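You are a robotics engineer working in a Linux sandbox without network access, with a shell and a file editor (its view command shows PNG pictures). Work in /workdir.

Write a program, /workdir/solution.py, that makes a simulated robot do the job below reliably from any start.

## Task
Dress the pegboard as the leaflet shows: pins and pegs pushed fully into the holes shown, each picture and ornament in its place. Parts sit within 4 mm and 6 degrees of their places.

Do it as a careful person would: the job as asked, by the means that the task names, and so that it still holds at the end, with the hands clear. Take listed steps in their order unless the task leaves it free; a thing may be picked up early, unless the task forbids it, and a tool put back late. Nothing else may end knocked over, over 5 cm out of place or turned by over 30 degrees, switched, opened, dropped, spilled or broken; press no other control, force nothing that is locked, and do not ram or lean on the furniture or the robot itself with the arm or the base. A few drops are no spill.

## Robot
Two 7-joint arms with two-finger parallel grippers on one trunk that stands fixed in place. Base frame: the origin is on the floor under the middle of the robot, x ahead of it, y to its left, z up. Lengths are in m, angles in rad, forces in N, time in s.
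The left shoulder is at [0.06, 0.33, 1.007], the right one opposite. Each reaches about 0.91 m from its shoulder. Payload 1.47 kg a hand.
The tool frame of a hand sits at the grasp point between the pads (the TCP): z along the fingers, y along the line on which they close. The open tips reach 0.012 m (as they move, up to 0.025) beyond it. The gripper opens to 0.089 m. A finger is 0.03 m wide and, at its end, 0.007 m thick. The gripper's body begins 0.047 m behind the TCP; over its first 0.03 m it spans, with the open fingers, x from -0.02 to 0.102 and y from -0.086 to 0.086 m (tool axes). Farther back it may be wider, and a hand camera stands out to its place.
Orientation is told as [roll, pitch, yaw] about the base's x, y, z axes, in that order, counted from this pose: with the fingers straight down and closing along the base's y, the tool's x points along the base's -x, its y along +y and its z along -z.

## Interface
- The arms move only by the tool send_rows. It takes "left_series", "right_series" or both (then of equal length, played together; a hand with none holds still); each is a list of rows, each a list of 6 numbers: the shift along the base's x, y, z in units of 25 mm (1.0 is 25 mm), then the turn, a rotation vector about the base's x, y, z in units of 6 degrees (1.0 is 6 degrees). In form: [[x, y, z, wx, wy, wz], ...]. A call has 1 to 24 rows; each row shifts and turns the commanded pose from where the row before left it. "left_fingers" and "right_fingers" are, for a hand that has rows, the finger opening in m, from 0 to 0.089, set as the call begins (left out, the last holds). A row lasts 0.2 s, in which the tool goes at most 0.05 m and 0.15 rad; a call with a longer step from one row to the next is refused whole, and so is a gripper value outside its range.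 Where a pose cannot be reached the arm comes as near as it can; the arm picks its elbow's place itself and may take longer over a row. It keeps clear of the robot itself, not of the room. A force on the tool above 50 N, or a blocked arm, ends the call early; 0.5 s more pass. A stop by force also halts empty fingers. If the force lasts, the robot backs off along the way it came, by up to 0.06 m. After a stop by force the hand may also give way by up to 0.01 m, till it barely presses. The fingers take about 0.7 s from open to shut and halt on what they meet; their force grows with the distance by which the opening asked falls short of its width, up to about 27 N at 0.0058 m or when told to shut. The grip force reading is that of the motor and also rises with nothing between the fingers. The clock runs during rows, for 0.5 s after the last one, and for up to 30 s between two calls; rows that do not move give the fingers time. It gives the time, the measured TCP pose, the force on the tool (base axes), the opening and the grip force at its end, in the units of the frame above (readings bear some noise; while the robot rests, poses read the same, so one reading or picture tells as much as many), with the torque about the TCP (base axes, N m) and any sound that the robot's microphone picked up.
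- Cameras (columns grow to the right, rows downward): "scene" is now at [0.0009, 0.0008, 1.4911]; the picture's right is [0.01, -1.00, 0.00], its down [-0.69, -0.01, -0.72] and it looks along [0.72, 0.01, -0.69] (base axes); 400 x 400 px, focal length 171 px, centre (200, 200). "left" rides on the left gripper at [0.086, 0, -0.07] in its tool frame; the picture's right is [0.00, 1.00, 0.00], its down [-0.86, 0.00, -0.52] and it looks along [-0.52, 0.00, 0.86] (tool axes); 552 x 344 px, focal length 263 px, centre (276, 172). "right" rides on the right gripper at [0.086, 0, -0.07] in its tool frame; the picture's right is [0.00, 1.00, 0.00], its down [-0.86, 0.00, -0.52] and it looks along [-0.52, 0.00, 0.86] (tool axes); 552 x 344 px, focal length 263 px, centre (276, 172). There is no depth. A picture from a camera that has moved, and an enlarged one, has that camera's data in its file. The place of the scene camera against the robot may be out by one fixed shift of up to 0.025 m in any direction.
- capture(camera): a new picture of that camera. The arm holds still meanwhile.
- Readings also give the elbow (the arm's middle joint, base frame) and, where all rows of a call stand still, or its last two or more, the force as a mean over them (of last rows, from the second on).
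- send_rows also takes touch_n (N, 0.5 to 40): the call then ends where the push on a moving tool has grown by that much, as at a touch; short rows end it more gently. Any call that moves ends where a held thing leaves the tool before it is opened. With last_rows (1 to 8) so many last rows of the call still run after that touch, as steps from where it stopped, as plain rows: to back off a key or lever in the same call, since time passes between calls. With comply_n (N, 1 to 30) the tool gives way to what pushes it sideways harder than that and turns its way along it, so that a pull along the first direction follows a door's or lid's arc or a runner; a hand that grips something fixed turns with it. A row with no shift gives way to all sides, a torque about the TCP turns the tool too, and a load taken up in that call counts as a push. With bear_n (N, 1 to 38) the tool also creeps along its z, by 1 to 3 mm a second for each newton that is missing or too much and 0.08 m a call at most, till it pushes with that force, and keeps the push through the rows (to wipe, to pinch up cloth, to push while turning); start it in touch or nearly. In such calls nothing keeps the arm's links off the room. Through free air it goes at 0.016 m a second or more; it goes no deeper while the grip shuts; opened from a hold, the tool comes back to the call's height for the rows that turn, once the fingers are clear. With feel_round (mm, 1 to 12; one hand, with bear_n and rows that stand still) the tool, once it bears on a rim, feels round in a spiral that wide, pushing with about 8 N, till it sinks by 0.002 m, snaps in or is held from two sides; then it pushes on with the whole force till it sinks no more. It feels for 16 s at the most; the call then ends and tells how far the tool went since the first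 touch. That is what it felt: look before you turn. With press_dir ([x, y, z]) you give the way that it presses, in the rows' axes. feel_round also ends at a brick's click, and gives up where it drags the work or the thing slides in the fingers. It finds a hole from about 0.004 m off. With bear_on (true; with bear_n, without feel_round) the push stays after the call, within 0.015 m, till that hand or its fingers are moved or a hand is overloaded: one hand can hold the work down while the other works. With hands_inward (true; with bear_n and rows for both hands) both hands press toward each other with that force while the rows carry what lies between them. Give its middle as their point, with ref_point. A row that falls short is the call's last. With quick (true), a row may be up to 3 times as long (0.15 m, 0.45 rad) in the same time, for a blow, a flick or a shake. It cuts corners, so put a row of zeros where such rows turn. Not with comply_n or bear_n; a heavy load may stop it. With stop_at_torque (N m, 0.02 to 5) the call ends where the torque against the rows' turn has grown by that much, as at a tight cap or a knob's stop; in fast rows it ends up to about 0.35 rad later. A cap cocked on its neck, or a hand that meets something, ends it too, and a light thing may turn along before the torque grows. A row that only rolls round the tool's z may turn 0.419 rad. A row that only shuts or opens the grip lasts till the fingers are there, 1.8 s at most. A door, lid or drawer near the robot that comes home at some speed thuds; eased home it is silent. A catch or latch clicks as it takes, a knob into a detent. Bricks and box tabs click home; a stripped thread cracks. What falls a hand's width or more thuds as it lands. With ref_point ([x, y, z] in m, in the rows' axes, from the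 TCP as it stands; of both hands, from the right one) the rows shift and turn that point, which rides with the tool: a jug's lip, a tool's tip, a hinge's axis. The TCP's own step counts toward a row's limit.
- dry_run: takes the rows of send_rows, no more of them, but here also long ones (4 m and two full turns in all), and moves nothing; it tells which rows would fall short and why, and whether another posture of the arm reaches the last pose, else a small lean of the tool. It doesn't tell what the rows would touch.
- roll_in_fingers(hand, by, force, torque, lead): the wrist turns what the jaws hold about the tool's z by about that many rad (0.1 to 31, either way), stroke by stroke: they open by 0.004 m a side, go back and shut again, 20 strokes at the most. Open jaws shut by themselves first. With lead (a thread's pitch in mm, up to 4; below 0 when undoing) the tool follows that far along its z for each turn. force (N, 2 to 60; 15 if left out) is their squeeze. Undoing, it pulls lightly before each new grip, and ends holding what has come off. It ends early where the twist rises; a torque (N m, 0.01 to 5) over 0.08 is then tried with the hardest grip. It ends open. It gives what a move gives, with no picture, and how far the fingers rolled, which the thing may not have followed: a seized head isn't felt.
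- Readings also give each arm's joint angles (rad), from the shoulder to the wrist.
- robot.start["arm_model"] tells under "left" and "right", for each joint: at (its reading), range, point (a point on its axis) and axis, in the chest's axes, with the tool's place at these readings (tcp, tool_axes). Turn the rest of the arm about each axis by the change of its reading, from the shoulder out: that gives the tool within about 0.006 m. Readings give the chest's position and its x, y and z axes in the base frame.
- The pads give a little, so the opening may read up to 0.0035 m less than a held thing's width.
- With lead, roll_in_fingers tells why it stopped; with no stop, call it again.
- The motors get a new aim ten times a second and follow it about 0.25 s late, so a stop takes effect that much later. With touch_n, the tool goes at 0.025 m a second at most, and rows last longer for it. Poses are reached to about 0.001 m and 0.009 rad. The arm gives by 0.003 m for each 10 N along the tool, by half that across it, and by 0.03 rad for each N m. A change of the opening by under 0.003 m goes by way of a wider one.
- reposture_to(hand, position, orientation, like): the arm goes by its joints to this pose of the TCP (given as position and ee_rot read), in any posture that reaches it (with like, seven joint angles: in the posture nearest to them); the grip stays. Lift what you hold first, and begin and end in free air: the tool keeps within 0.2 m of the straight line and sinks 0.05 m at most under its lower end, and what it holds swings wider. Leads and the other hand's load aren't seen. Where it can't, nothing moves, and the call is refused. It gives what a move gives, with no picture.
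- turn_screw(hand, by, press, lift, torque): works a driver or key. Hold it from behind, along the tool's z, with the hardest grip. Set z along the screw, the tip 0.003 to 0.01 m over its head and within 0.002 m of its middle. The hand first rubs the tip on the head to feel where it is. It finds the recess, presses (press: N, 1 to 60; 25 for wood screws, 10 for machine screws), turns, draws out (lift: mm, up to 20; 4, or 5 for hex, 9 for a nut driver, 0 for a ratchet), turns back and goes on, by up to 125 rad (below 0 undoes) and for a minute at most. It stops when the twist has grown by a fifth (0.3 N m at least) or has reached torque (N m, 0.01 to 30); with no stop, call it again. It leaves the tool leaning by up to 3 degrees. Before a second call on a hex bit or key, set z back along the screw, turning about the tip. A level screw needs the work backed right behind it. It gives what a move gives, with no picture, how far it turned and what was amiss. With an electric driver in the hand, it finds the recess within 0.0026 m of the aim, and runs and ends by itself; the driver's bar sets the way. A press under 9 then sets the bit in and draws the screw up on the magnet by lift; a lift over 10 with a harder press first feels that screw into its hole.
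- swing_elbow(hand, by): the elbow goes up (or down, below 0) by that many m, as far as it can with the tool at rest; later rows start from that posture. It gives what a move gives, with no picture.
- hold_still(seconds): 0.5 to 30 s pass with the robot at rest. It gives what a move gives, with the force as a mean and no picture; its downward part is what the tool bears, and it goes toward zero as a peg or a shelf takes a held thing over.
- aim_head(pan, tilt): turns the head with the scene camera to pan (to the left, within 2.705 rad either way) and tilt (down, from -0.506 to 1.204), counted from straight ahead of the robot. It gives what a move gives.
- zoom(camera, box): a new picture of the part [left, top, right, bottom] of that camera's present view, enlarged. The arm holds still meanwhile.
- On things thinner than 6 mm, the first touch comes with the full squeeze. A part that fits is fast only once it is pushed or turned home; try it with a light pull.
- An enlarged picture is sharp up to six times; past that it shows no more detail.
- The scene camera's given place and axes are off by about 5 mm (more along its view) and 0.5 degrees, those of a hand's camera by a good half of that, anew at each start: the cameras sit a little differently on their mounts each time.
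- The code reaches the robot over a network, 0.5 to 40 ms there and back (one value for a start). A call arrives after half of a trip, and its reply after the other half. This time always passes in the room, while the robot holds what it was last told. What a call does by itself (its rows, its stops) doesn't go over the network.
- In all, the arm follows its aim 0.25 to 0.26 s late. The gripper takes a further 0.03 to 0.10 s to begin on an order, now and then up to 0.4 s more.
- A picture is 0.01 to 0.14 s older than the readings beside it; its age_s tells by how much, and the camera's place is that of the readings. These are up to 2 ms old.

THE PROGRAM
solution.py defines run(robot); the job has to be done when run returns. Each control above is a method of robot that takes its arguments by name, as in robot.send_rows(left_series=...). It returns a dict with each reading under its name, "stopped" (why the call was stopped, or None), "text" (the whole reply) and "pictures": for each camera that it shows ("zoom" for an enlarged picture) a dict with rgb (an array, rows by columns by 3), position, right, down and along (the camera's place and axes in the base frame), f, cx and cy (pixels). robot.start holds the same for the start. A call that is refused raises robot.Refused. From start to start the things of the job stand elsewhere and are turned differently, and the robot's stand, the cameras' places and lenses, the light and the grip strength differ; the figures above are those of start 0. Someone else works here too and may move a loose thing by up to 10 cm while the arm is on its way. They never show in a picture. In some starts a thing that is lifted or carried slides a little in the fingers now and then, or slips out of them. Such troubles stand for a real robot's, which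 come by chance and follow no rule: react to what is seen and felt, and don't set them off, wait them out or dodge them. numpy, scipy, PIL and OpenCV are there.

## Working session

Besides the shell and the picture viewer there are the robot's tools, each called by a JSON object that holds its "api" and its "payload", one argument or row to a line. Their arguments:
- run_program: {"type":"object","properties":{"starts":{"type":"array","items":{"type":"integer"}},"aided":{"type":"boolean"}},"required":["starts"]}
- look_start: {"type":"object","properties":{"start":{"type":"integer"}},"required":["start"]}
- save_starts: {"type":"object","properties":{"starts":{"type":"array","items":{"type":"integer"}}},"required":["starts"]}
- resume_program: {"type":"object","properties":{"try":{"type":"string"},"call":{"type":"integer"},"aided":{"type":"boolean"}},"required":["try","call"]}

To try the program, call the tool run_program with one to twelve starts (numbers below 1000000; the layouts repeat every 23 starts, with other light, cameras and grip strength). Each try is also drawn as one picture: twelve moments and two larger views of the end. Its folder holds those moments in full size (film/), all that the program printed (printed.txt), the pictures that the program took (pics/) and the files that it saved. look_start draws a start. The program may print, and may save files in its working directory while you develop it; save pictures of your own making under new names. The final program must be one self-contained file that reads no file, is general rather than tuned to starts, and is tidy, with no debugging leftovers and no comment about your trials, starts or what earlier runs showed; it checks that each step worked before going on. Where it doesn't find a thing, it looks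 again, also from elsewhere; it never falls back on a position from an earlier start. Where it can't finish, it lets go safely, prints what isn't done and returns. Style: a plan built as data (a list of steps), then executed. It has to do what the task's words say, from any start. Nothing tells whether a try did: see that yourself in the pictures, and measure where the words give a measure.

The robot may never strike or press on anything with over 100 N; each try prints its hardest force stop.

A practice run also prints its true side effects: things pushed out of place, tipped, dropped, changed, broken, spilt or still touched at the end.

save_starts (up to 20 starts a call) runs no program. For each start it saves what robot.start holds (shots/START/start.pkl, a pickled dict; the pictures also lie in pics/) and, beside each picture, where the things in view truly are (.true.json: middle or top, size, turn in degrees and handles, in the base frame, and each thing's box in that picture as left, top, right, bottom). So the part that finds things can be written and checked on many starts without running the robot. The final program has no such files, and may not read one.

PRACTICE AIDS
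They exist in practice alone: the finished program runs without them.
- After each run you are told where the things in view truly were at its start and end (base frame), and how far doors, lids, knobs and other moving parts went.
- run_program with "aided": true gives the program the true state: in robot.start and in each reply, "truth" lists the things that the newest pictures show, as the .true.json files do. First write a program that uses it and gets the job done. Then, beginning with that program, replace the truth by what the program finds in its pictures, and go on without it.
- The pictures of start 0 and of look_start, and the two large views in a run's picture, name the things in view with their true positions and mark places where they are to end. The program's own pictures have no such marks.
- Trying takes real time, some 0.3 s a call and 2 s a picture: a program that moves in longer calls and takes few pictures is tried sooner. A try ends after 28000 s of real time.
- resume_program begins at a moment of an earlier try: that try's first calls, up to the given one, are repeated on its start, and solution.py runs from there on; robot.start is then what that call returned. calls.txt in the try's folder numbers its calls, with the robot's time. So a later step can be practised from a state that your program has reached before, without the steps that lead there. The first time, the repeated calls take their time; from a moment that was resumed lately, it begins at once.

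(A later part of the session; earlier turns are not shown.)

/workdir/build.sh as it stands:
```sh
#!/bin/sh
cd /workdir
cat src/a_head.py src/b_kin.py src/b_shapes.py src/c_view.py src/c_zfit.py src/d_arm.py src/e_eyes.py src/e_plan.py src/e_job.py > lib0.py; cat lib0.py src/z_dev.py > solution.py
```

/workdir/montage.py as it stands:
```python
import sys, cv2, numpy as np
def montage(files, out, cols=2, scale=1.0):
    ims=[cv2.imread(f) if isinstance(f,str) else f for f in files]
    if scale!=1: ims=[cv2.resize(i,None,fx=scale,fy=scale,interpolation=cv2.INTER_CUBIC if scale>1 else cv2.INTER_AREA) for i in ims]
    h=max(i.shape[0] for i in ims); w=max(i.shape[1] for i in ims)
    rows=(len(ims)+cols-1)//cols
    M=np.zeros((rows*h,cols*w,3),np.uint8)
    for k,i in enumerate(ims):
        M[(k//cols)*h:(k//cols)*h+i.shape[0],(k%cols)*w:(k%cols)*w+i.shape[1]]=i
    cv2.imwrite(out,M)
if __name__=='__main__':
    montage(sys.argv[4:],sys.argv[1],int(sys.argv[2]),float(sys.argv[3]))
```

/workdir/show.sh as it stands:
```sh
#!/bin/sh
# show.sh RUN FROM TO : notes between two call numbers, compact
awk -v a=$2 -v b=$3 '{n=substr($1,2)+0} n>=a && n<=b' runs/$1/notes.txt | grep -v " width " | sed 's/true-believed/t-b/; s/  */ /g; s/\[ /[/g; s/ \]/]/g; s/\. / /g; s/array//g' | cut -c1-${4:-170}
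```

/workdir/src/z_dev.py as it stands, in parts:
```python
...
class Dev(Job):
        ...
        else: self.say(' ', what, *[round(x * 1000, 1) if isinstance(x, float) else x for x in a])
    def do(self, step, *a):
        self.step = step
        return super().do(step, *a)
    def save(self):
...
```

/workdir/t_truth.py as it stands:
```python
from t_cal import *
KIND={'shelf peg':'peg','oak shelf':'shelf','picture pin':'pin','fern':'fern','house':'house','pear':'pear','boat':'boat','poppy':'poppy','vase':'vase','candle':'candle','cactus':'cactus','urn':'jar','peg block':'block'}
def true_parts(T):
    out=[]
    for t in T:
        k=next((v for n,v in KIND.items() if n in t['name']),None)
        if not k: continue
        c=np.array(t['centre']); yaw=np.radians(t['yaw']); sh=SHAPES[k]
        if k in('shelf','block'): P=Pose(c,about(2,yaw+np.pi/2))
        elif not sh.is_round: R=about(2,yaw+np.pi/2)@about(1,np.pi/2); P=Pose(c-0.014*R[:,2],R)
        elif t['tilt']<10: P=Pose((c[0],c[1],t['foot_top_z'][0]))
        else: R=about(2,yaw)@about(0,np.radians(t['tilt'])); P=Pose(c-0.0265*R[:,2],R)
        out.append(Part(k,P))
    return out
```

{"api": "run_program", "payload": {
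  "starts": [0,1,8,10],
  "aided": true
}}

```text
start 0: the program ran to its end; ended at 84 s after 56 calls; force stops 0; side effects: none; picture: runs/019_start0/film.png
truly, at the start (base frame, m): black shelf peg middle [0.59, -0.195, 0.794], turned -87.0 degrees; black shelf peg middle [0.592, -0.243, 0.794], turned -87.0 degrees; black shelf peg middle [0.595, -0.291, 0.794], turned -87.0 degrees; black shelf peg middle [0.597, -0.339, 0.794], turned -87.0 degrees; little oak shelf middle [0.563, -0.031, 0.749], turned -97.0 degrees; little oak shelf middle [0.665, -0.034, 0.749], turned -88.0 degrees; brass picture pin middle [0.725, -0.064, 0.766], turned -101.0 degrees; black-framed fern miniature middle [0.607, 0.362, 0.748], turned -106.0 degrees; brass picture pin middle [0.74, -0.128, 0.766], turned -72.0 degrees; gold-framed house miniature middle [0.596, 0.196, 0.748], turned -88.0 degrees; brass picture pin middle [0.554, -0.365, 0.778], turned 132.0 degrees; white-framed pear miniature middle [0.584, 0.117, 0.748], turned -90.0 degrees; brass picture pin middle [0.649, -0.288, 0.766], turned 159.0 degrees; red-framed boat miniature middle [0.583, 0.48, 0.748], turned -89.0 degrees; brass picture pin middle [0.563, -0.461, 0.766], turned -142.0 degrees; green-framed poppy miniature middle [0.601, 0.275, 0.748], turned -90.0 degrees
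truly, at the end (base frame, m): little oak shelf middle [0.563, -0.031, 0.749], turned -97.0 degrees; little oak shelf middle [0.665, -0.034, 0.749], turned -88.0 degrees; black-framed fern miniature middle [0.607, 0.362, 0.748], turned -106.0 degrees; gold-framed house miniature middle [0.596, 0.196, 0.748], turned -88.0 degrees; white-framed pear miniature middle [0.584, 0.117, 0.748], turned -90.0 degrees; red-framed boat miniature middle [0.583, 0.48, 0.748], turned -89.0 degrees; green-framed poppy miniature middle [0.601, 0.275, 0.748], turned -90.0 degrees; little blue vase middle [0.686, 0.116, 0.77], turned -49.0 degrees; little cream candle middle [0.704, -0.382, 0.764], turned 158.0 degrees; little potted cactus middle [0.697, 0.448, 0.77], turned 50.0 degrees; little yellow urn middle [0.782, 0.35, 0.766], turned 58.0 degrees
Traceback (most recent call last):
  File "solution.py", line 1918, in run
    j.work(list(stage))
    ~~~~~~^^^^^^^^^^^^^
  File "solution.py", line 1835, in work
    self.do(step, may_wait=attempt == 0)
    ~~~~~~~^^^^^^^^^^^^^^^^^^^^^^^^^^^^^
TypeError: Dev.do() got an unexpected keyword argument 'may_wait'

start 1: the program ran to its end; ended at 85 s after 56 calls; force stops 0; side effects: none; picture: runs/019_start1/film.png
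truly, at the start (base frame, m): black shelf peg middle [0.612, -0.313, 0.794], turned -90.0 degrees; black shelf peg middle [0.612, -0.361, 0.794], turned -90.0 degrees; black shelf peg middle [0.612, -0.409, 0.794], turned -90.0 degrees; black shelf peg middle [0.612, -0.457, 0.794], turned -90.0 degrees; little oak shelf middle [0.552, -0.158, 0.749], turned -88.0 degrees; little oak shelf middle [0.739, -0.064, 0.749], turned -79.0 degrees; brass picture pin middle [0.716, -0.384, 0.766], turned 112.0 degrees; black-framed fern miniature middle [0.591, 0.276, 0.748], turned -91.0 degrees; brass picture pin middle [0.525, 0.002, 0.766], turned -135.0 degrees; gold-framed house miniature middle [0.587, 0.074, 0.748], turned -91.0 degrees; brass picture pin middle [0.75, -0.188, 0.766], turned 77.0 degrees; white-framed pear miniature middle [0.613, -0.016, 0.748], turned -97.0 degrees; brass picture pin middle [0.53, -0.357, 0.766], turned -5.0 degrees; red-framed boat miniature middle [0.659, 0.361, 0.748], turned -89.0 degrees; brass picture pin middle [0.529, -0.455, 0.766], turned -136.0 degrees; green-framed poppy miniature middle [0.581, 0.189, 0.748], turned -88.0 degrees
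truly, at the end (base frame, m): little oak shelf middle [0.552, -0.158, 0.749], turned -88.0 degrees; little oak shelf middle [0.739, -0.064, 0.749], turned -79.0 degrees; black-framed fern miniature middle [0.591, 0.276, 0.748], turned -91.0 degrees; brass picture pin middle [0.525, 0.002, 0.766], turned -135.0 degrees; gold-framed house miniature middle [0.587, 0.074, 0.748], turned -91.0 degrees; white-framed pear miniature middle [0.613, -0.016, 0.748], turned -97.0 degrees; red-framed boat miniature middle [0.659, 0.361, 0.748], turned -89.0 degrees; green-framed poppy miniature middle [0.581, 0.189, 0.748], turned -88.0 degrees; little blue vase middle [0.651, 0.475, 0.77], turned 48.0 degrees; little cream candle middle [0.679, -0.449, 0.764], turned -126.0 degrees; little potted cactus middle [0.569, 0.477, 0.77], turned -105.0 degrees; little yellow urn middle [0.705, 0.268, 0.766], turned 92.0 degrees
Traceback (most recent call last):
  File "solution.py", line 1918, in run
    j.work(list(stage))
    ~~~~~~^^^^^^^^^^^^^
  File "solution.py", line 1835, in work
    self.do(step, may_wait=attempt == 0)
    ~~~~~~~^^^^^^^^^^^^^^^^^^^^^^^^^^^^^
TypeError: Dev.do() got an unexpected keyword argument 'may_wait'

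start 8: the program ran to its end; ended at 85 s after 56 calls; force stops 0; side effects: none; picture: runs/019_start8/film.png
truly, at the start (base frame, m): black shelf peg middle [0.627, -0.29, 0.794], turned -88.0 degrees; black shelf peg middle [0.629, -0.338, 0.794], turned -88.0 degrees; black shelf peg middle [0.631, -0.386, 0.794], turned -88.0 degrees; black shelf peg middle [0.632, -0.434, 0.794], turned -88.0 degrees; little oak shelf middle [0.578, -0.14, 0.749], turned -90.0 degrees; little oak shelf middle [0.689, -0.12, 0.749], turned -90.0 degrees; brass picture pin middle [0.637, -0.555, 0.766], turned 32.0 degrees; black-framed fern miniature middle [0.644, 0.258, 0.748], turned -82.0 degrees; brass picture pin middle [0.753, -0.169, 0.766], turned 26.0 degrees; gold-framed house miniature middle [0.587, 0.08, 0.748], turned -91.0 degrees; brass picture pin middle [0.756, -0.42, 0.766], turned -148.0 degrees; white-framed pear miniature middle [0.579, -0.004, 0.748], turned -86.0 degrees; brass picture pin middle [0.513, -0.186, 0.766], turned 99.0 degrees; red-framed boat miniature middle [0.587, 0.356, 0.748], turned -78.0 degrees; brass picture pin middle [0.601, -0.524, 0.766], turned 148.0 degrees; green-framed poppy miniature middle [0.596, 0.173, 0.748], turned -92.0 degrees
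truly, at the end (base frame, m): little oak shelf middle [0.578, -0.14, 0.749], turned -90.0 degrees; little oak shelf middle [0.689, -0.12, 0.749], turned -90.0 degrees; black-framed fern miniature middle [0.644, 0.258, 0.748], turned -82.0 degrees; gold-framed house miniature middle [0.587, 0.08, 0.748], turned -91.0 degrees; white-framed pear miniature middle [0.579, -0.004, 0.748], turned -86.0 degrees; red-framed boat miniature middle [0.587, 0.356, 0.748], turned -78.0 degrees; green-framed poppy miniature middle [0.596, 0.173, 0.748], turned -92.0 degrees; little blue vase middle [0.709, 0.05, 0.77], turned -31.0 degrees; little cream candle middle [0.71, -0.471, 0.764], turned -89.0 degrees; little potted cactus middle [0.781, -0.004, 0.77], turned -158.0 degrees; little yellow urn middle [0.758, 0.368, 0.766], turned 108.0 degrees
Traceback (most recent call last):
  File "solution.py", line 1918, in run
    j.work(list(stage))
    ~~~~~~^^^^^^^^^^^^^
  File "solution.py", line 1835, in work
    self.do(step, may_wait=attempt == 0)
    ~~~~~~~^^^^^^^^^^^^^^^^^^^^^^^^^^^^^
TypeError: Dev.do() got an unexpected keyword argument 'may_wait'

start 10: the program ran to its end; ended at 80 s after 56 calls; force stops 0; side effects: none; picture: runs/019_start10/film.png
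truly, at the start (base frame, m): black shelf peg middle [0.607, -0.238, 0.794], turned -89.0 degrees; black shelf peg middle [0.608, -0.286, 0.794], turned -89.0 degrees; black shelf peg middle [0.609, -0.334, 0.794], turned -89.0 degrees; black shelf peg middle [0.61, -0.382, 0.794], turned -89.0 degrees; little oak shelf middle [0.577, -0.077, 0.749], turned -89.0 degrees; little oak shelf middle [0.683, -0.035, 0.749], turned -93.0 degrees; brass picture pin middle [0.729, -0.165, 0.772], turned 121.0 degrees; black-framed fern miniature middle [0.619, 0.361, 0.748], turned -92.0 degrees; brass picture pin middle [0.671, -0.242, 0.766], turned 7.0 degrees; gold-framed house miniature middle [0.584, 0.18, 0.748], turned -86.0 degrees; brass picture pin middle [0.713, -0.312, 0.766], turned -20.0 degrees; white-framed pear miniature middle [0.577, 0.089, 0.748], turned -119.0 degrees; brass picture pin middle [0.659, -0.184, 0.766], turned -51.0 degrees; red-framed boat miniature middle [0.69, 0.468, 0.748], turned -89.0 degrees; brass picture pin middle [0.515, -0.432, 0.766], turned 127.0 degrees; green-framed poppy miniature middle [0.601, 0.285, 0.748], turned -89.0 degrees
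truly, at the end (base frame, m): black shelf peg middle [0.607, -0.238, 0.794], turned -89.0 degrees; black shelf peg middle [0.608, -0.286, 0.794], turned -89.0 degrees; black shelf peg middle [0.61, -0.382, 0.794], turned -89.0 degrees; little oak shelf middle [0.577, -0.077, 0.749], turned -89.0 degrees; little oak shelf middle [0.683, -0.035, 0.749], turned -93.0 degrees; black-framed fern miniature middle [0.619, 0.361, 0.748], turned -92.0 degrees; gold-framed house miniature middle [0.584, 0.18, 0.748], turned -86.0 degrees; white-framed pear miniature middle [0.577, 0.089, 0.748], turned -119.0 degrees; red-framed boat miniature middle [0.69, 0.468, 0.748], turned -89.0 degrees; brass picture pin middle [0.515, -0.432, 0.766], turned 127.0 degrees; green-framed poppy miniature middle [0.601, 0.285, 0.748], turned -89.0 degrees; little blue vase middle [0.741, 0.375, 0.77], turned 124.0 degrees; little cream candle middle [0.765, -0.332, 0.764], turned 16.0 degrees; little potted cactus middle [0.767, 0.08, 0.77], turned 0.0 degrees; little yellow urn middle [0.664, 0.552, 0.766], turned 74.0 degrees
Traceback (most recent call last):
  File "solution.py", line 1918, in run
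    j.work(list(stage))
    ~~~~~~^^^^^^^^^^^^^
  File "solution.py", line 1835, in work
    self.do(step, may_wait=attempt == 0)
    ~~~~~~~^^^^^^^^^^^^^^^^^^^^^^^^^^^^^
TypeError: Dev.do() got an unexpected keyword argument 'may_wait'
```

```bash
cd /workdir && sed -i 's/def do(self, step, \*a):/def do(self, step, **a):/; s/return super().do(step, \*a)/return super().do(step, **a)/' src/z_dev.py && ./build.sh && grep -n "def do" solution.py; cat v/q1.txt; cat t_sim.py
```

```text
1805:    def do(self, step, may_wait):
1906:    def do(self, step, **a):
3 89s {'reposture_to': 165, 'send_rows': 248} 202 0.2 MEET:shelf SHIFT:shelf [shelf: no way to take a shelf to its place]
2 27s {'reposture_to': 163, 'send_rows': 271} 202 0.4 SHIFT:pin [pin: no way to take a pin to its place] SHIFT:poppy MEET:shelf MEET:shelf
"""Kinematic dry run of the whole job: no pictures, no contact."""
from t_plan import *
import lib0, collections
class Fake:
    Refused=RuntimeError
    def __init__(s,start): s.start=start
class Sim(Job):
    def note(s,*a):
        if a[0] in('shift','drag','meet'): s.tags.append(a[0].upper()+':'+a[1].kind)
    def setq(s,arm,q):
        P=arm.chain.pose(q); r=s.reply
        r[arm.side+'_joint angles']=q; r[arm.side+'_position']=P.p; r[arm.side+'_ee_rot']=to_angles(P.R)
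    def call(s,name,**k):
        s.reply=dict(s.reply,stopped=None); s.calls[name]+=1
        if name=='reposture_to':
            arm=s.arms[HANDS.index(k['hand'])]; s.dist+=abs(np.array(k['like'])-arm.q).max(); s.setq(arm,np.array(k['like']))
        for arm in s.arms:
            if arm.side+'_series' in k:
                P=arm.pose; L=[]
                for r in np.array(k[arm.side+'_series'])*([0.025]*3+[np.radians(6)]*3): P=Pose(P.p+r[:3],turn(r[3:])@P.R); L.append(P)
                t=arm.chain.follow(arm.q,L)
                if t is None: raise Setback('follow failed')
                s.setq(arm,t[-1]); s.reply[arm.side+'_position']=P.p; s.reply[arm.side+'_ee_rot']=to_angles(P.R)
                if arm.side+'_fingers' in k: s.reply[arm.side+'_grip_width']=k[arm.side+'_fingers'] or s.w
            if arm.load: arm.load.pose=arm.pose@arm.grip
        return s.reply
    def picture(s,*a,**k): return None
    def close_ups(s,*a,**k): return None
    def watch(s,arm,p):
        super().watch(arm,p); c=arm.pose@CAMERA_MOUNT
        if unit(p-c.p)@c.R[:,2]<0.98: s.tags.append('NOWATCH')
    def survey(s):
        for a in s.arms: a.park()
    def grip(s,arm,part,grasp): s.w=grasp.width; super().grip(arm,part,grasp)
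    def hover(s,reach,tool): s.w=0; super().hover(reach,tool)
    def drag(s,part,reach,shift): super().drag(part,reach,shift); part.pose=part.pose.shifted(shift)
    def push_in(s,arm,step): arm.move(arm.pose.shifted(-s.board.R@s.offset(arm.load,step))); return True
    hang=lay_on=stand=push_in
_r=Arm.route
def route(s,goal,room,over_table):
    t=time.time(); r=_r(s,goal,room,over_table); s.job.rt=max(getattr(s.job,'rt',0),time.time()-t)
    if r is None: s.job.tags.append(f'noroute{over_table:d}')
    elif len(r)>6: s.job.tags.append(f'via{len(r)}')
    return r
Arm.route=route
lib0.fit_edges=lambda shape,pose,*a:(pose,1.0)
def sim(s):
    o=offline(s); j=Sim(Fake(o.robot.start)); j.board=o.board; j.parts=o.parts; j.tags=[]; j.calls=collections.Counter(); j.dist=0; j.w=0
    for a in j.arms: a.park()
    return j
if __name__=='__main__':
  for s in map(int,sys.argv[1:]):
    j=sim(s); t0=time.time()
    for _, stage in itertools.groupby(PLAN, key=lambda step: step.stage):
        stage=list(stage)
        for attempt in range(2):
            for step in stage:
                if any(p.step is step for p in j.parts): continue
                try: j.do(step,attempt==0)
                except Setback as e:
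                    j.tags.append(f'[{step.kind}: {e}]')
                    if hasattr(j,'fail'): pickle.dump(j.fail,open(f'v/fail{s}_{len(j.tags)}.pkl','wb')); del j.fail
                    part=next((a.load for a in j.arms if a.load),None) or next(iter(j.loose(step.kind)),None)
                    if part: part.step=step; part.pose=j.place_of(step)
                    for a in j.arms:
                        a.load=None; j.setq(a,np.array(j.robot.start[a.side+'_joint angles']))
    j.review()
    print(s,f'{time.time()-t0:.0f}s',dict(j.calls),round(j.dist),round(j.rt,1),*j.tags,flush=True)
```

{"api": "run_program", "payload": {
  "starts": [0,1],
  "aided": true
}}

```text
start 0: the program ran to its end; ended at 539 s after 373 calls; force stops 0; side effects: pb poppy is still touched; picture: runs/020_start0/film.png
truly, at the start (base frame, m): black shelf peg middle [0.59, -0.195, 0.794], turned -87.0 degrees; black shelf peg middle [0.592, -0.243, 0.794], turned -87.0 degrees; black shelf peg middle [0.595, -0.291, 0.794], turned -87.0 degrees; black shelf peg middle [0.597, -0.339, 0.794], turned -87.0 degrees; little oak shelf middle [0.563, -0.031, 0.749], turned -97.0 degrees; little oak shelf middle [0.665, -0.034, 0.749], turned -88.0 degrees; brass picture pin middle [0.725, -0.064, 0.766], turned -101.0 degrees; black-framed fern miniature middle [0.607, 0.362, 0.748], turned -106.0 degrees; brass picture pin middle [0.74, -0.128, 0.766], turned -72.0 degrees; gold-framed house miniature middle [0.596, 0.196, 0.748], turned -88.0 degrees; brass picture pin middle [0.554, -0.365, 0.778], turned 132.0 degrees; white-framed pear miniature middle [0.584, 0.117, 0.748], turned -90.0 degrees; brass picture pin middle [0.649, -0.288, 0.766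], turned 159.0 degrees; red-framed boat miniature middle [0.583, 0.48, 0.748], turned -89.0 degrees; brass picture pin middle [0.563, -0.461, 0.766], turned -142.0 degrees; green-framed poppy miniature middle [0.601, 0.275, 0.748], turned -90.0 degrees
truly, at the end (base frame, m): black shelf peg middle [0.59, -0.195, 0.794], turned -87.0 degrees; black shelf peg middle [0.592, -0.243, 0.794], turned -87.0 degrees; black shelf peg middle [0.595, -0.291, 0.794], turned -87.0 degrees; little oak shelf middle [0.563, -0.031, 0.749], turned -97.0 degrees; little oak shelf middle [0.665, -0.034, 0.749], turned -88.0 degrees; brass picture pin middle [0.8, 0.095, 1.044], turned -103.0 degrees; black-framed fern miniature middle [0.797, 0.224, 1.0], turned -90.0 degrees; brass picture pin middle [0.8, 0.225, 1.044], turned 87.0 degrees; gold-framed house miniature middle [0.796, 0.095, 1.0], turned -90.0 degrees; brass picture pin middle [0.8, -0.035, 0.904], turned -89.0 degrees; white-framed pear miniature middle [0.796, 0.03, 0.943], turned -90.0 degrees; brass picture pin middle [0.8, 0.03, 0.974], turned -91.0 degrees; red-framed boat miniature middle [0.797, -0.034, 0.86], turned -90.0 degrees; brass picture pin middle [0.8, -0.165, 0.904], turned 93.0 degrees; green-framed poppy miniature middle [0.755, -0.164, 0.869], turned -89.0 degrees; little cream candle middle [0.704, -0.382, 0.764], turned 158.0 degrees
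SETBACK the poppy cannot be fitted as it is held
as it is held")
<run_path>.Setback: the poppy cannot be fitted as it is held

During handling of the above exception, another exception occurred:

Traceback (most recent call last):
  File "solution.py", line 1918, in run
    j.work(list(stage))
    ~~~~~~^^^^^^^^^^^^^
  File "solution.py", line 1838, in work
    self.regroup(step)
    ~~~~~~~~~~~~^^^^^^
  File "solution.py", line 1823, in regroup
    self.put_down(step)
    ~~~~~~~~~~~~~^^^^^^
  File "solution.py", line 1623, in put_down
    raise Setback(f"the {part.kind} cannot be set down")
<run_path>.Setback: the poppy cannot be set down

start 1: the program ran to its end; ended at 1370 s after 943 calls; force stops 0; side effects: none; picture: runs/020_start1/film.png
truly, at the start (base frame, m): black shelf peg middle [0.612, -0.313, 0.794], turned -90.0 degrees; black shelf peg middle [0.612, -0.361, 0.794], turned -90.0 degrees; black shelf peg middle [0.612, -0.409, 0.794], turned -90.0 degrees; black shelf peg middle [0.612, -0.457, 0.794], turned -90.0 degrees; little oak shelf middle [0.552, -0.158, 0.749], turned -88.0 degrees; little oak shelf middle [0.739, -0.064, 0.749], turned -79.0 degrees; brass picture pin middle [0.716, -0.384, 0.766], turned 112.0 degrees; black-framed fern miniature middle [0.591, 0.276, 0.748], turned -91.0 degrees; brass picture pin middle [0.525, 0.002, 0.766], turned -135.0 degrees; gold-framed house miniature middle [0.587, 0.074, 0.748], turned -91.0 degrees; brass picture pin middle [0.75, -0.188, 0.766], turned 77.0 degrees; white-framed pear miniature middle [0.613, -0.016, 0.748], turned -97.0 degrees; brass picture pin middle [0.53, -0.357, 0.766], turned -5.0 degrees; red-framed boat miniature middle [0.659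, 0.361, 0.748], turned -89.0 degrees; brass picture pin middle [0.529, -0.455, 0.766], turned -136.0 degrees; green-framed poppy miniature middle [0.581, 0.189, 0.748], turned -88.0 degrees
truly, at the end (base frame, m): black shelf peg middle [0.785, -0.265, 0.974], turned 103.0 degrees; black shelf peg middle [0.785, -0.136, 0.974], turned 103.0 degrees; black shelf peg middle [0.785, 0.125, 0.834], turned 92.0 degrees; black shelf peg middle [0.785, -0.005, 0.834], turned 92.0 degrees; little oak shelf middle [0.777, -0.201, 0.982], turned -90.0 degrees; little oak shelf middle [0.777, 0.061, 0.842], turned -90.0 degrees; brass picture pin middle [0.8, -0.005, 1.045], turned -89.0 degrees; black-framed fern miniature middle [0.797, 0.126, 1.0], turned -90.0 degrees; brass picture pin middle [0.8, -0.135, 0.905], turned 149.0 degrees; gold-framed house miniature middle [0.796, -0.005, 1.0], turned -90.0 degrees; brass picture pin middle [0.8, 0.125, 1.044], turned -77.0 degrees; white-framed pear miniature middle [0.797, -0.07, 0.943], turned -90.0 degrees; brass picture pin middle [0.8, -0.07, 0.975], turned 89.0 degrees; red-framed boat miniature middle [0.797, -0.134, 0.86], turned -90.0 degrees; brass picture pin middle [0.8, -0.265, 0.904], turned 89.0 degrees; green-framed poppy miniature middle [0.796, -0.265, 0.86], turned -89.0 degrees
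SETBACK the hand met something on its way to the shelf
SETBACK the left arm was stopped: stopped in row 2 (left hand): the held thing left the tool; the commanded pose is now the measured one
not done: ['shelf']
```

```bash
cd /workdir; ./show.sh 020_start0 0 400 | grep -v "^ *File\|^    " | head -120
```

```text
[57 85s] Counter({'pin': 5, 'peg': 4, 'shelf': 2, 'block': 1, 'boat': 1, 'house': 1, 'poppy': 1, 'fern': 1, 'pear': 1, 'vase': 1, 'candle': 1, 'cactus': 1, 'jar': 1})
[57 85s] PLAN pin -0.195 -0.14 | right cost 0.1+0.3 open 32 z[0.2 0.1 -1.] x[0.9 0.4 0.3]
[61 107s] pick pin [0 0.2 0.] share 0.68 t-b [-0 -0 -0.6] yaw -142.0 tilt 0
[73 124s] fit pin -0.195 -0.14 | right cost 0.0+0.4 open 32 z[1 -0.1 -0.2] x[-0.3 -0.4 -0.9]
[77 130s] grip [0.8 0 -1.] [-0 -0.4 0.] 0.69 t-b [1.7 0.7 0.8] yaw 90.0 tilt 90
[81 135s] entered off [-14.4 0.3 -0.7] F [-0.2 -1.2 0.] w 13.5
[82 137s] pushed off [-1.5 0.5 -0.7] F [-1.7 0.7 -0.4] w 13.5
[84 137s] grip [-0.8 0 0.6] [0 -0.2 -0.] 0.78 t-b [0.3 -0.6 -0.1] yaw 90.0 tilt 90
[88 141s] placed pin [-0.2 -0.2 -1.1] share 0.77 t-b [-0.2 0.2 -0.] yaw 93.0 tilt 92
[88 141s] PLAN pin -0.065 -0.14 | right cost 0.0+0.3 open 32 z[0 0 -1.] x[0.3 0.9 0.]
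[95 152s] pick pin [-0.1 -0.1 0.] share 0.89 t-b [-0.1 -0 -0.6] yaw 132.0 tilt 0
[105 168s] fit pin -0.065 -0.14 | right cost 0.0+0.4 open 32 z[1 -0 0.] x[0 -0 -1.]
[109 172s] grip [0.2 0 -0.7] [0 -0.8 -0.] 0.75 t-b [0.8 -0.2 0.1] yaw -90.0 tilt 90
[113 178s] entered off [-20.8 0.5 -0.5] F [0.1 -0.4 -0.6] w 13.5
[116 181s] fit pin -0.065 -0.14 | right cost 0.0+0.1 open 32 z[1 -0 -0.] x[-0 -0 -1.]
[119 182s] grip [0 0 0.2] [-0 0.4 0.] 0.71 t-b [0.7 0.1 0.1] yaw -90.0 tilt 89
[122 188s] entered off [-14.7 -0.1 0.2] F [1.1 0.6 -2.4] w 13.5
[123 189s] pushed off [-0.6 0.8 0.1] F [-9.7 -3 -2.4] w 13.5
[125 189s] grip [0 0 0.4] [-0 1 0.] 0.79 t-b [0.7 -0.8 -0.1] yaw -90.0 tilt 90
[130 195s] placed pin [-0.3 -0.1 -1.4] share 0.74 t-b [-0.2 0.2 0.3] yaw -89.0 tilt 92
[130 195s] PLAN pin 0.0 -0.07 | right cost 0.0+0.3 open 32 z[0 0 -1.] x[0.9 0.4 0.]
[137 206s] pick pin [-0.4 0.3 0.] share 0.78 t-b [0.4 -0.2 -0.6] yaw 159.0 tilt 0
[147 222s] fit pin 0.0 -0.07 | right cost 0.0+0.3 open 32 z[1 -0 0.] x[0 0.7 -0.7]
[151 225s] grip [0.2 0 -0.3] [-0 0.1 0.] 0.7 t-b [0.2 -0 0.3] yaw -90.0 tilt 90
[155 231s] entered off [-13.4 -0.5 0.5] F [0.5 0.9 -0.4] w 13.8
[156 232s] pushed off [-0.2 -0.3 0.4] F [-10 -2.5 -0.3] w 13.8
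[158 232s] grip [0.5 0 -0.4] [0 0 -0.] 0.78 t-b [1.1 -0.2 -0.1] yaw -91.0 tilt 90
[163 238s] placed pin [-0.9 -0 -1.] share 0.88 t-b [0.3 0.1 -0.1] yaw -91.0 tilt 92
[163 238s] PLAN pin 0.065 0.0 | right cost 0.1+0.4 open 32 z[0.1 0.2 -1.] x[0.4 0.9 0.3]
[169 248s] pick pin [-0.3 0.1 0.] share 0.68 t-b [0.1 0 -0.6] yaw -101.0 tilt 0
[182 266s] fit pin 0.065 0.0 | right cost 0.0+0.3 open 32 z[1 0.1 -0.2] x[-0.3 0.4 -0.9]
[186 271s] grip [0.5 0 -0.2] [-0 0.8 -0.] 0.73 t-b [0.2 -0.3 0.7] yaw -90.0 tilt 90
[189 276s] entered off [-13.9 0.5 -0.3] F [-0.6 0.5 -1.5] w 13.7
[190 277s] pushed off [-0.5 0.5 -0.1] F [-0.7 -1.1 -1.] w 13.7
[192 277s] grip [-0.2 0 0.4] [0 0.5 -0.] 0.8 t-b [-0.5 -0.4 -0.3] yaw -91.0 tilt 90
[196 282s] placed pin [-0.8 0.6 -0.8] share 0.89 t-b [0.2 -0.5 -0.3] yaw -103.0 tilt 92
[196 282s] PLAN pin 0.195 0.0 | left cost 0.3+1.0 open 32 z[0.5 -0.2 -0.9] x[-0.8 0.3 -0.5]
[201 291s] pick pin [0 -0 0.] share 0.82 t-b [-0.1 0.1 -0.6] yaw -72.0 tilt 0
[212 309s] fit pin 0.195 0.0 | left cost 0.0+0.5 open 32 z[0.9 -0.2 -0.5] x[0.5 0.3 0.8]
[216 314s] grip [0.5 -0 -0.4] [-0 -0.6 0.] 0.79 t-b [-0.2 0.3 0.1] yaw 91.0 tilt 90
[220 320s] entered off [-14.2 0.4 0.2] F [-0.8 -0.3 -0.5] w 13.5
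[221 322s] pushed off [-0.5 0.4 0.] F [-0.6 -0.4 0.4] w 13.5
[223 322s] grip [0.4 -0 -0.9] [-0 -1.8 0.] 0.7 t-b [0.4 -0.6 -0.8] yaw 89.0 tilt 91
[227 325s] placed pin [-0.9 -0.3 -0.6] share 0.7 t-b [0.2 0.4 -0.5] yaw 87.0 tilt 92
[227 325s] PLAN pear 0.0 -0.07 | left cost 0.0+0.9 open 60 z[0 0 -1.] x[1 0 0.]
[233 336s] pick pear [0.3 -0.2 0.] share 0.79 t-b [0 0.6 -0.1] yaw -90.0 tilt 90
[245 354s] fit pear 0.0 -0.07 | left cost 0.0+0.6 open 68 z[1 -0 -0.] x[-0 -0 1.]
[249 359s] grip [-1.4 0 0.8] [-0 1.2 -0.] 0.65 t-b [-0.8 0 0.8] yaw -90.0 tilt 0
[253 366s] threaded off [1.3 0.2 7.2] F [-0.8 0.4 -0.6] w 50.2
[254 369s] lowered off [0.2 -0.3 -1.3] F [1 0.6 1.] w 50.2
[258 372s] placed pear [1.5 0.4 -1.3] share 0.63 t-b [-1.6 -0.3 1.5] yaw -90.0 tilt 2
[258 372s] PLAN house 0.065 0.0 | left cost 0.0+1.4 open 68 z[0 0 -1.] x[1 0 0.]
[264 383s] pick house [0.4 0.3 0.] share 0.67 t-b [-0 -0.7 -0.1] yaw -88.0 tilt 90
[275 399s] fit house 0.065 0.0 | left cost 0.0+0.6 open 76 z[1 -0 0.] x[-0 -0 1.]
[279 404s] grip [-0.6 0 0.5] [-0 0.5 0.] 0.61 t-b [-0.6 -0.5 0.2] yaw -90.0 tilt 0
[283 411s] threaded off [0.6 0.1 7.] F [1.4 0.4 -0.3] w 58.0
[284 413s] lowered off [0.2 0.8 -0.5] F [-0.1 -0.5 0.8] w 58.0
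[288 417s] placed house [0.9 0.2 -0.7] share 0.67 t-b [-1 -0.1 0.9] yaw -90.0 tilt 1
[288 417s] PLAN fern 0.195 0.0 | left cost 0.9+0.8 open 68 z[-0.3 0.1 -1.] x[0.9 -0.3 -0.3]
[294 429s] pick fern [-0.1 0.3 0.] share 0.64 t-b [0.6 -0.1 -0.1] yaw -106.0 tilt 90
[303 444s] fit fern 0.195 0.0 | left cost 0.0+0.4 open 76 z[1 0 -0.3] x[0.3 0 1.]
[307 448s] grip [-0.5 -0 0.1] [0 0.3 -0.] 0.62 t-b [-0.1 0.5 0.5] yaw -90.0 tilt 0
[310 454s] threaded off [0.6 0.2 7.4] F [-0.2 0 -0.6] w 57.7
[311 457s] lowered off [0.6 -0.2 -0.6] F [0.1 0.3 1.4] w 57.7
[315 461s] placed fern [1.5 -0.5 -0.6] share 0.61 t-b [-0.7 -0.4 0.8] yaw -90.0 tilt 1
[315 461s] PLAN boat -0.065 -0.14 | left cost 0.0+0.3 open 76 z[0 0 -1.] x[1 0 0.]
[320 470s] pick boat [0 0.1 0.] share 0.73 t-b [0.2 -0.3 -0.1] yaw -89.0 tilt 90
[333 488s] fit boat -0.065 -0.14 | left cost 0.0+0.5 open 76 z[1 0 0.] x[-0 -0 1.]
[337 492s] grip [-0.4 0 0.3] [-0 0.6 0.] 0.63 t-b [-0.5 -0.3 0.7] yaw -90.0 tilt 0
[341 499s] threaded off [0.9 -1 9.] F [-0.3 0.8 -0.4] w 58.3
[342 501s] lowered off [0.3 -0.8 -0.6] F [-0.2 -0.3 0.5] w 58.3
[346 505s] placed boat [1.2 1.2 -0.3] share 0.69 t-b [-0.2 -0.2 0.5] yaw -90.0 tilt 2
[346 505s] PLAN poppy -0.195 -0.14 | left cost 0.4+0.4 open 76 z[-0.1 -0 -1.] x[1 0 -0.1]
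[353 516s] pick poppy [-0 0.2 0.] share 0.64 t-b [0.4 -0 -0.1] yaw -90.0 tilt 90
[366 535s] fit poppy -0.195 -0.14 | left cost 0.0+1.7 open 76 z[1 -0 -0.1] x[0.1 -0 1.]
[370 539s] grip [-3.1 -0 -0.3] [-0 -2.7 0.] 0.28 t-b [14 0.2 4.3] yaw -89.0 tilt 25
[372 539s] grip [4.1 0 13.4] [0 25.3 0.] 0.57 t-b [-0.6 0.2 -0.8] yaw -89.0 tilt 25
[372 539s] SETBACK the poppy cannot be fitted as it is held
[372 539s] Traceback (most recent call last):
 self.do(step, may_wait=attempt == 0)
 ~~~~~~~^^^^^^^^^^^^^^^^^^^^^^^^^^^^^
 return super().do(step, **a)
 ~~~~~~~~~~^^^^^^^^^^^
 part = self.fit_in(step)
 fit = self.carry(step)
 raise Setback(f"the {step.kind} cannot be fitted as it is held")
<run_path>.Setback: the poppy cannot be fitted as it is held

During handling of the above exception, another exception occurred:

Traceback (most recent call last):
<run_path>.Setback: the poppy cannot be set down
```

```bash
cd /workdir && ./show.sh 020_start1 230 1000 | grep -v "^ *File\|^    " | grep -v " fit \| PLAN " | cut -c1-130
```

```text
[239 356s] grip [-0.9 0 0.4] [-0 0.9 -0.] 0.67 t-b [-0.2 0.6 0.8] yaw -90.0 tilt 0
[243 364s] threaded off [1.3 -0.6 7.4] F [-0.4 0 0.] w 50.0
[244 366s] lowered off [1.1 -1.6 -0.8] F [0 -0.2 1.2] w 50.0
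[248 369s] placed pear [1.4 0.1 -0.9] share 0.65 t-b [-0.1 -0.3 0.9] yaw -90.0 tilt 2
[254 379s] pick house [0.7 0 0.] share 0.67 t-b [-0.4 -0.2 -0.3] yaw -91.0 tilt 90
[267 397s] grip [-1.1 0 0.5] [0 0.1 0.] 0.65 t-b [-0.1 -0.1 1.2] yaw -90.0 tilt 0
[271 405s] threaded off [1.5 -0.8 6.9] F [-0.3 0.3 0.2] w 58.0
[272 407s] lowered off [0.9 -1.4 -0.9] F [-0.3 -0.2 0.2] w 58.0
[276 411s] placed house [1.5 0.3 -0.6] share 0.68 t-b [-1.2 -0.4 0.6] yaw -90.0 tilt 2
[281 420s] pick fern [0.4 0.1 0.] share 0.71 t-b [0.3 0.1 -0.3] yaw -91.0 tilt 90
[297 442s] grip [0.1 -0 0.] [0 0.8 -0.] 0.59 t-b [0.7 0.5 0.6] yaw -90.0 tilt 0
[301 450s] threaded off [0.3 -0.3 7.1] F [-0.6 -1.3 0.1] w 57.9
[302 452s] lowered off [0.5 -0.9 -0.5] F [0.2 -0.2 -0.2] w 57.9
[306 456s] placed fern [1.7 1 -1.] share 0.67 t-b [-0.2 -0.1 1.] yaw -90.0 tilt 2
[313 467s] pick boat [0.6 0.6 0.] share 0.75 t-b [0.3 -0.6 -0.3] yaw -89.0 tilt 90
[331 491s] grip [-0.5 -0 -0.] [-0 0.5 0.] 0.61 t-b [0.3 -0.1 0.8] yaw -90.0 tilt 0
[335 498s] threaded off [0.8 1.2 6.7] F [0.4 0.2 -0.3] w 58.1
[336 500s] lowered off [0.5 -0.5 -0.8] F [-0.6 1.4 0.9] w 58.1
[340 504s] placed boat [1.2 1.7 -0.7] share 0.69 t-b [0 -0.8 0.7] yaw -90.0 tilt 2
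[340 504s] SHIFT poppy -0.195 -0.14 | left cost 0.0+0.4 open 76 z[0 0 -1.] x[1 0 0.]
[347 522s] pick poppy [0.5 0.3 0.] share 0.66 t-b [0.4 -0.5 -0.3] yaw -88.0 tilt 90
[360 540s] grip [-0.4 -0 0.8] [-0 -0.4 0.] 0.57 t-b [0.4 -0.3 1.] yaw -90.0 tilt 90
[370 560s] pick poppy [0.5 -1.1 0.] share 0.64 t-b [-0.1 0.1 -0.3] yaw -90.0 tilt 90
[387 586s] grip [-0.2 0 0.3] [-0 0.3 -0.] 0.61 t-b [0.3 0.4 0.1] yaw -90.0 tilt 0
[391 594s] threaded off [1.2 1.8 9.5] F [-0.2 0.1 -0.5] w 57.9
[392 596s] lowered off [1.1 1.8 5.] F [-0.1 -0.2 -0.8] w 57.9
[396 599s] placed poppy [1.7 -0.6 -0.4] share 0.64 t-b [-1.6 0.5 0.4] yaw -89.0 tilt 3
[403 615s] pick peg [0.1 0.4 0.] share 0.72 t-b [0 -0.5 -0.3] yaw -90.0 tilt 0
[418 636s] grip [-0.1 0 -0.2] [0 -1 -0.] 0.72 t-b [0.6 0 0.4] yaw 90.0 tilt 90
[422 642s] entered off [-14.8 0.3 -0.2] F [0.6 -1.1 -0.9] w 11.6
[423 644s] pushed off [-0.5 0.5 -0.] F [-0.6 -0.8 -1.4] w 11.6
[425 644s] grip [-0.7 -0 1.] [-0 0.5 0.] 0.67 t-b [-0.5 0.1 0.4] yaw 87.0 tilt 89
[429 648s] placed peg [3.9 0.2 -0.6] share 0.73 t-b [-3.8 -0.3 -0.7] yaw 111.0 tilt 92
[436 659s] pick peg [-0.1 1 0.] share 0.65 t-b [0.3 -1.2 -0.3] yaw -90.0 tilt 0
[451 682s] grip [-0.7 -0 -0.1] [-0 -1.1 -0.] 0.67 t-b [0.2 0.8 -0.2] yaw 90.0 tilt 90
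[455 688s] entered off [-14.6 0 -0.5] F [-0.4 0.3 0.1] w 11.9
[456 690s] pushed off [-0.1 0.1 -0.8] F [-0.9 0.4 1.5] w 11.9
[458 690s] grip [3.4 0 -6.8] [0 -9.7 0.] 0.55 t-b [7.3 3.2 3.] yaw 89.0 tilt 90
[460 690s] grip [3.4 -0 -8.] [-0 -10 0.] 0.56 t-b [8.4 3.2 3.] yaw 89.0 tilt 90
[464 697s] placed peg [0.6 -0.9 -1.9] share 0.74 t-b [-0.4 0.7 0.5] yaw 99.0 tilt 92
[470 708s] pick peg [0.7 1.2 0.] share 0.62 t-b [-0.7 -1.3 -0.3] yaw -90.0 tilt 0
[487 732s] grip [-0.8 -0 -0.3] [0 -1.7 -0.] 0.6 t-b [0.7 0.1 0.4] yaw 90.0 tilt 90
[491 738s] entered off [-14.9 -0.2 0.2] F [-0.1 -0.3 -0.9] w 11.5
[492 740s] pushed off [0 -0 0.1] F [-1.1 -1.1 -1.4] w 11.5
[494 740s] grip [0.1 -0 2.4] [-0 -5.1 -0.] 0.51 t-b [-2.1 0.9 0.9] yaw 88.0 tilt 89
[496 740s] grip [-1.2 -0 3.3] [-0 7.6 -0.] 0.58 t-b [-2.9 0 -0.] yaw 88.0 tilt 89
[500 747s] placed peg [0.8 -0.5 -1.4] share 0.78 t-b [-0.4 -0.6 0.1] yaw 92.0 tilt 92
[507 759s] pick peg [1.2 0.8 0.] share 0.67 t-b [-0.9 -1.1 -0.3] yaw -90.0 tilt 0
[521 779s] grip [-0.4 0 0.4] [-0 0.1 -0.] 0.63 t-b [-0.4 0.5 1.] yaw 90.0 tilt 90
[525 784s] entered off [-14.5 -0.9 -0.7] F [-0.2 0.9 -1.3] w 11.8
[526 786s] pushed off [0.6 -0.5 -1.] F [-8.8 -3.5 0.5] w 11.8
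[528 786s] grip [1 0 2.4] [-0 -4.6 -0.] 0.51 t-b [-2.5 1.7 1.4] yaw 90.0 tilt 90
[530 786s] grip [3.2 -0 -7.1] [-0 -10.6 -0.] 0.58 t-b [6.9 3.2 3.] yaw 90.0 tilt 90
[535 795s] placed peg [1 -1.1 -2.1] share 0.75 t-b [-0.5 -0.1 0.8] yaw 93.0 tilt 92
[543 812s] pressed off F [-2.1 0.1 0.3] w 0.0
[547 818s] placed peg [0.1 -0.5 -1.4] share 0.78 t-b [0 0.4 0.1] yaw 110.0 tilt 92
[552 830s] pick shelf [0.4 -0.4 0.] share 0.83 t-b [-0.1 0.5 -0.3] yaw -88.0 tilt 0
[556 836s] SETBACK the hand met something on its way to the shelf
[583 876s] pick shelf [0.1 0.5 0.] share 0.87 t-b [0.7 -0.6 -0.3] yaw -74.0 tilt 0
[592 889s] meet shelf -0.13 -0.07 | right cost 0.0+0.1 open 66 z[-0 -0 -1.] x[0 1 -0.] | left cost 0.4+0.4 open 28 z[1 0 0.] x[0 -
[600 899s] grip [0.4 0 0.2] [-0 -0.1 -0.] 0.74 t-b [-0.2 -1.1 -0.] yaw -90.0 tilt 0
[617 924s] grip [0.2 0 -0.3] [0 -0.2 -0.] 0.66 t-b [-0 -0.3 0.4] yaw -90.0 tilt 3
[621 931s] lowered off [-1.4 -0.4 -0.2] F [-0.4 -0.4 0.7] w 18.0
[622 932s] pushed off [-0.1 -1.2 -0.1] F [-0.5 -0.4 1.1] w 18.0
[626 936s] placed shelf [-0.7 -2.6 0.1] share 0.66 t-b [1.3 0.5 -0.4] yaw -90.0 tilt 3
[626 936s] DRAG shelf 0.13 -0.21 | left cost 0.0+0.7 open 88 z[0.5 0 -0.9] x[-0.9 -0 -0.5]
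[632 953s] pick shelf [0.1 -0.4 0.] share 0.76 t-b [0.6 0.2 -0.3] yaw -79.0 tilt 0
[635 960s] dragged off F [3.4 -2.6 6.9] w 70.7
[659 991s] DRAG shelf 0.13 -0.21 | left cost 0.0+0.6 open 88 z[0.3 0 -1.] x[-1 -0 -0.3]
[663 1004s] pick shelf [0.2 -0.1 0.] share 0.75 t-b [-0.2 0.3 -0.3] yaw -79.0 tilt 0
[666 1010s] dragged off F [1.9 -3.5 6.7] w 70.6
[667 1010s] stop send_rows stopped in row 2 (left hand): the held thing left the tool; the commanded pose is now the measured one 
[667 1011s] SETBACK the left arm was stopped: stopped in row 2 (left hand): the held thing left the tool; the commanded pose is no
[692 1042s] BACK shelf -0.13 -0.07 | left cost 0.0+1.3 open 36 z[1 0 0.] x[-0 1 0.]
[710 1072s] grip [0.8 0 0.4] [0 0.1 -0.] 0.66 t-b [0.6 0.4 0.4] yaw -90.0 tilt 2
[714 1079s] lowered off [-1.1 0.5 -0.3] F [-1.1 0 1.3] w 18.2
[715 1081s] pushed off [-0.4 -1.7 -0.1] F [-0.2 -0.2 0.8] w 18.2
[719 1085s] placed shelf [-1.3 -0.2 0.1] share 0.61 t-b [1.9 -0.9 -0.4] yaw -90.0 tilt 3
[726 1098s] pick shelf [0.5 -0.4 0.] share 0.87 t-b [-0.4 0.6 -0.3] yaw -78.0 tilt 0
[735 1111s] meet shelf 0.13 -0.21 | left cost 0.0+0.1 open 66 z[0 -0 -1.] x[0 -1 0.] | right cost 0.0+0.4 open 28 z[1 0 0.] x[0 -1
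[743 1121s] grip [0 0 0.1] [0 -0 -0.] 0.8 t-b [0.1 0 0.] yaw -90.0 tilt 0
[759 1144s] grip [-0.4 0 -1.4] [0 -0.1 0.] 0.65 t-b [1.2 -0.4 -0.3] yaw -90.0 tilt 3
[763 1152s] lowered off [-2.1 0.1 -0.3] F [-0.3 0.1 1.4] w 17.8
[764 1153s] pushed off [-0.9 0.7 -0.1] F [0 -0.7 1.6] w 17.8
[768 1157s] placed shelf [0.7 0.5 -0.8] share 0.64 t-b [0.1 0.4 0.5] yaw -90.0 tilt 3
[774 1168s] pick vase [0.3 -0.4 0.] share 0.81 t-b [-0.2 0.3 -0.3] yaw 48.0 tilt 0
[789 1188s] grip [0.4 0 -0.9] [0 1.2 0.] 0.69 t-b [0.6 -0.1 -0.4] yaw -42.0 tilt 3
[793 1194s] lowered off [0.3 -0.5 0.5] F [-0.3 -0.6 0.7] w 37.7
[797 1198s] placed vase [1.3 -0.5 -0.1] share 0.68 t-b [0.5 0.4 -0.2] yaw -41.0 tilt 3
[804 1207s] pick candle [0.2 0.4 0.] share 0.71 t-b [-0.4 -0.3 -0.6] yaw -126.0 tilt 0
[820 1228s] grip [-0.3 0 -0.5] [-0 -0.5 0.] 0.7 t-b [-0.2 -0.3 -0.5] yaw -103.0 tilt 3
[824 1234s] lowered off [-0 -0.6 0.3] F [-0.1 -0.2 1.7] w 35.3
[828 1238s] placed candle [0.4 0 0.5] share 0.67 t-b [0 -0.2 0.] yaw -103.0 tilt 3
[835 1250s] pick cactus [0.8 -0.9 0.] share 0.73 t-b [-0.7 0.7 -0.3] yaw -105.0 tilt 0
[850 1271s] grip [-0.4 -0 -0.9] [0 -0.3 -0.] 0.58 t-b [0.9 -0.4 0.3] yaw -82.0 tilt 3
[854 1277s] lowered off [0.4 0.2 0.1] F [0.6 0 0.9] w 38.6
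[858 1280s] placed cactus [0.7 0.3 0.9] share 0.55 t-b [-0.1 -0.5 -1.2] yaw -81.0 tilt 3
[864 1293s] pick jar [1.4 0.2 0.] share 0.57 t-b [-0.1 0.1 -0.3] yaw 92.0 tilt 0
[880 1318s] grip [-1.7 -0 1.1] [-0 -0.1 0.] 0.56 t-b [-0.5 0.2 1.3] yaw 47.0 tilt 3
[884 1325s] lowered off [-0.9 0.1 -1.8] F [-0.3 -1.2 0.6] w 40.0
[888 1329s] placed jar [-0.4 0.2 -2.] share 0.66 t-b [-0.3 0.6 1.7] yaw 48.0 tilt 3
[888 1329s] REVIEW
[894 1342s] placed house [0.9 0.4 0.] share 0.6 t-b [-0.5 -0.6 -0.] yaw -90.0 tilt 2
[896 1342s] placed fern [1.7 1.4 -0.4] share 0.62 t-b [-0.2 -0.5 0.4] yaw -90.0 tilt 2
[898 1342s] placed pear [1.8 0.1 0.1] share 0.61 t-b [-0.5 -0.2 -0.1] yaw -90.0 tilt 2
[900 1342s] placed peg [0.7 0.1 -1.5] share 0.79 t-b [-0.3 -0.2 0.2] yaw 92.0 tilt 93
[902 1342s] placed peg [0.7 -0.7 -1.8] share 0.81 t-b [-0.3 0.5 0.5] yaw 92.0 tilt 93
[904 1342s] placed pin [0.3 -0.2 -0.9] share 0.85 t-b [-0.5 -0 0.6] yaw -89.0 tilt 92
[906 1342s] placed pin [0.2 0.8 -1.2] share 0.82 t-b [-0.2 -1 -0.1] yaw -77.0 tilt 92
[908 1342s] placed pin [0.3 0.4 -1.] share 0.83 t-b [-0.5 -0.5 0.7] yaw 89.0 tilt 92
[910 1342s] placed shelf [3.8 -1.6 -2.9] share 0.7 t-b [-3 2.5 2.6] yaw -90.0 tilt 3
[912 1342s] placed vase [2 0.2 -0.5] share 0.76 t-b [-0.2 -0.4 0.2] yaw -41.0 tilt 3
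[914 1342s] placed candle [0.3 -0.1 -0.1] share 0.66 t-b [0.2 -0 0.6] yaw -103.0 tilt 3
[920 1360s] placed boat [0.7 2.5 -0.7] share 0.6 t-b [0.5 -1.7 0.7] yaw -90.0 tilt 2
[922 1360s] placed poppy [0.7 0.4 0.] share 0.55 t-b [-0.6 -0.6 -0.1] yaw -89.0 tilt 2
[924 1360s] placed peg [0.1 -0.7 -1.4] share 0.75 t-b [0.2 -0.4 0.1] yaw 103.0 tilt 93
[926 1360s] placed peg [0.3 -0.6 -1.3] share 0.68 t-b [-0.2 0.5 0.] yaw 103.0 tilt 93
[928 1360s] placed pin [-0.7 0.8 -0.7] share 0.73 t-b [0.4 -0.9 0.4] yaw 149.0 tilt 92
[930 1360s] placed pin [-0.7 0.4 -0.8] share 0.74 t-b [0.4 -0.6 -0.5] yaw 89.0 tilt 92
[932 1360s] placed shelf [-0.8 -0.3 -0.2] share 0.53 t-b [1.4 -0.8 -0.1] yaw -90.0 tilt 3
[934 1360s] placed cactus [0.3 1.1 0.] share 0.55 t-b [0.2 -1.3 -0.3] yaw -81.0 tilt 3
[936 1360s] placed jar [-1.2 1 -2.] share 0.59 t-b [0.5 -0.2 1.8] yaw 48.0 tilt 3
```

```bash
cd /workdir && ./show.sh 020_start1 547 700 | grep "PLAN\|DRAG\|pick\|stop" | cut -c1-200; grep -n "^55[0-9]\b" runs/020_start1/calls.txt | cut -c1-260; python t_log.py 020_start1 2 1 552 583 457 458
```

```text
[547 818s] PLAN shelf 0.13 -0.21 | left cost 0.1+0.4 open 74 z[0 0 -1.] x[0 -1 0.]
[552 830s] pick shelf [0.4 -0.4 0.] share 0.83 t-b [-0.1 0.5 -0.3] yaw -88.0 tilt 0
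[579 864s] PLAN shelf -0.13 -0.07 | right cost 0.1+0.4 open 74 z[0 0 -1.] x[-0.3 1 0.]
[583 876s] pick shelf [0.1 0.5 0.] share 0.87 t-b [0.7 -0.6 -0.3] yaw -74.0 tilt 0
[626 936s] DRAG shelf 0.13 -0.21 | left cost 0.0+0.7 open 88 z[0.5 0 -0.9] x[-0.9 -0 -0.5]
[632 953s] pick shelf [0.1 -0.4 0.] share 0.76 t-b [0.6 0.2 -0.3] yaw -79.0 tilt 0
[659 991s] DRAG shelf 0.13 -0.21 | left cost 0.0+0.6 open 88 z[0.3 0 -1.] x[-1 -0 -0.3]
[663 1004s] pick shelf [0.2 -0.1 0.] share 0.75 t-b [-0.2 0.3 -0.3] yaw -79.0 tilt 0
[667 1010s] stop send_rows stopped in row 2 (left hand): the held thing left the tool; the commanded pose is now the measured one [0.7151, -0.0018, 0.787] [0.2604, -0.53,
[667 1011s] SETBACK the left arm was stopped: stopped in row 2 (left hand): the held thing left the tool; the commanded pose is now the measured one
550:550 828.6 s reposture_to
551:551 829.8 s send_rows
552:552 829.8 s capture
553:553 831.3 s send_rows
554:554 832.5 s send_rows
555:555 833.6 s send_rows
556:556 835.9 s send_rows
557:557 837.6 s send_rows
558:558 840.5 s reposture_to
559:559 841.5 s hold_still
```

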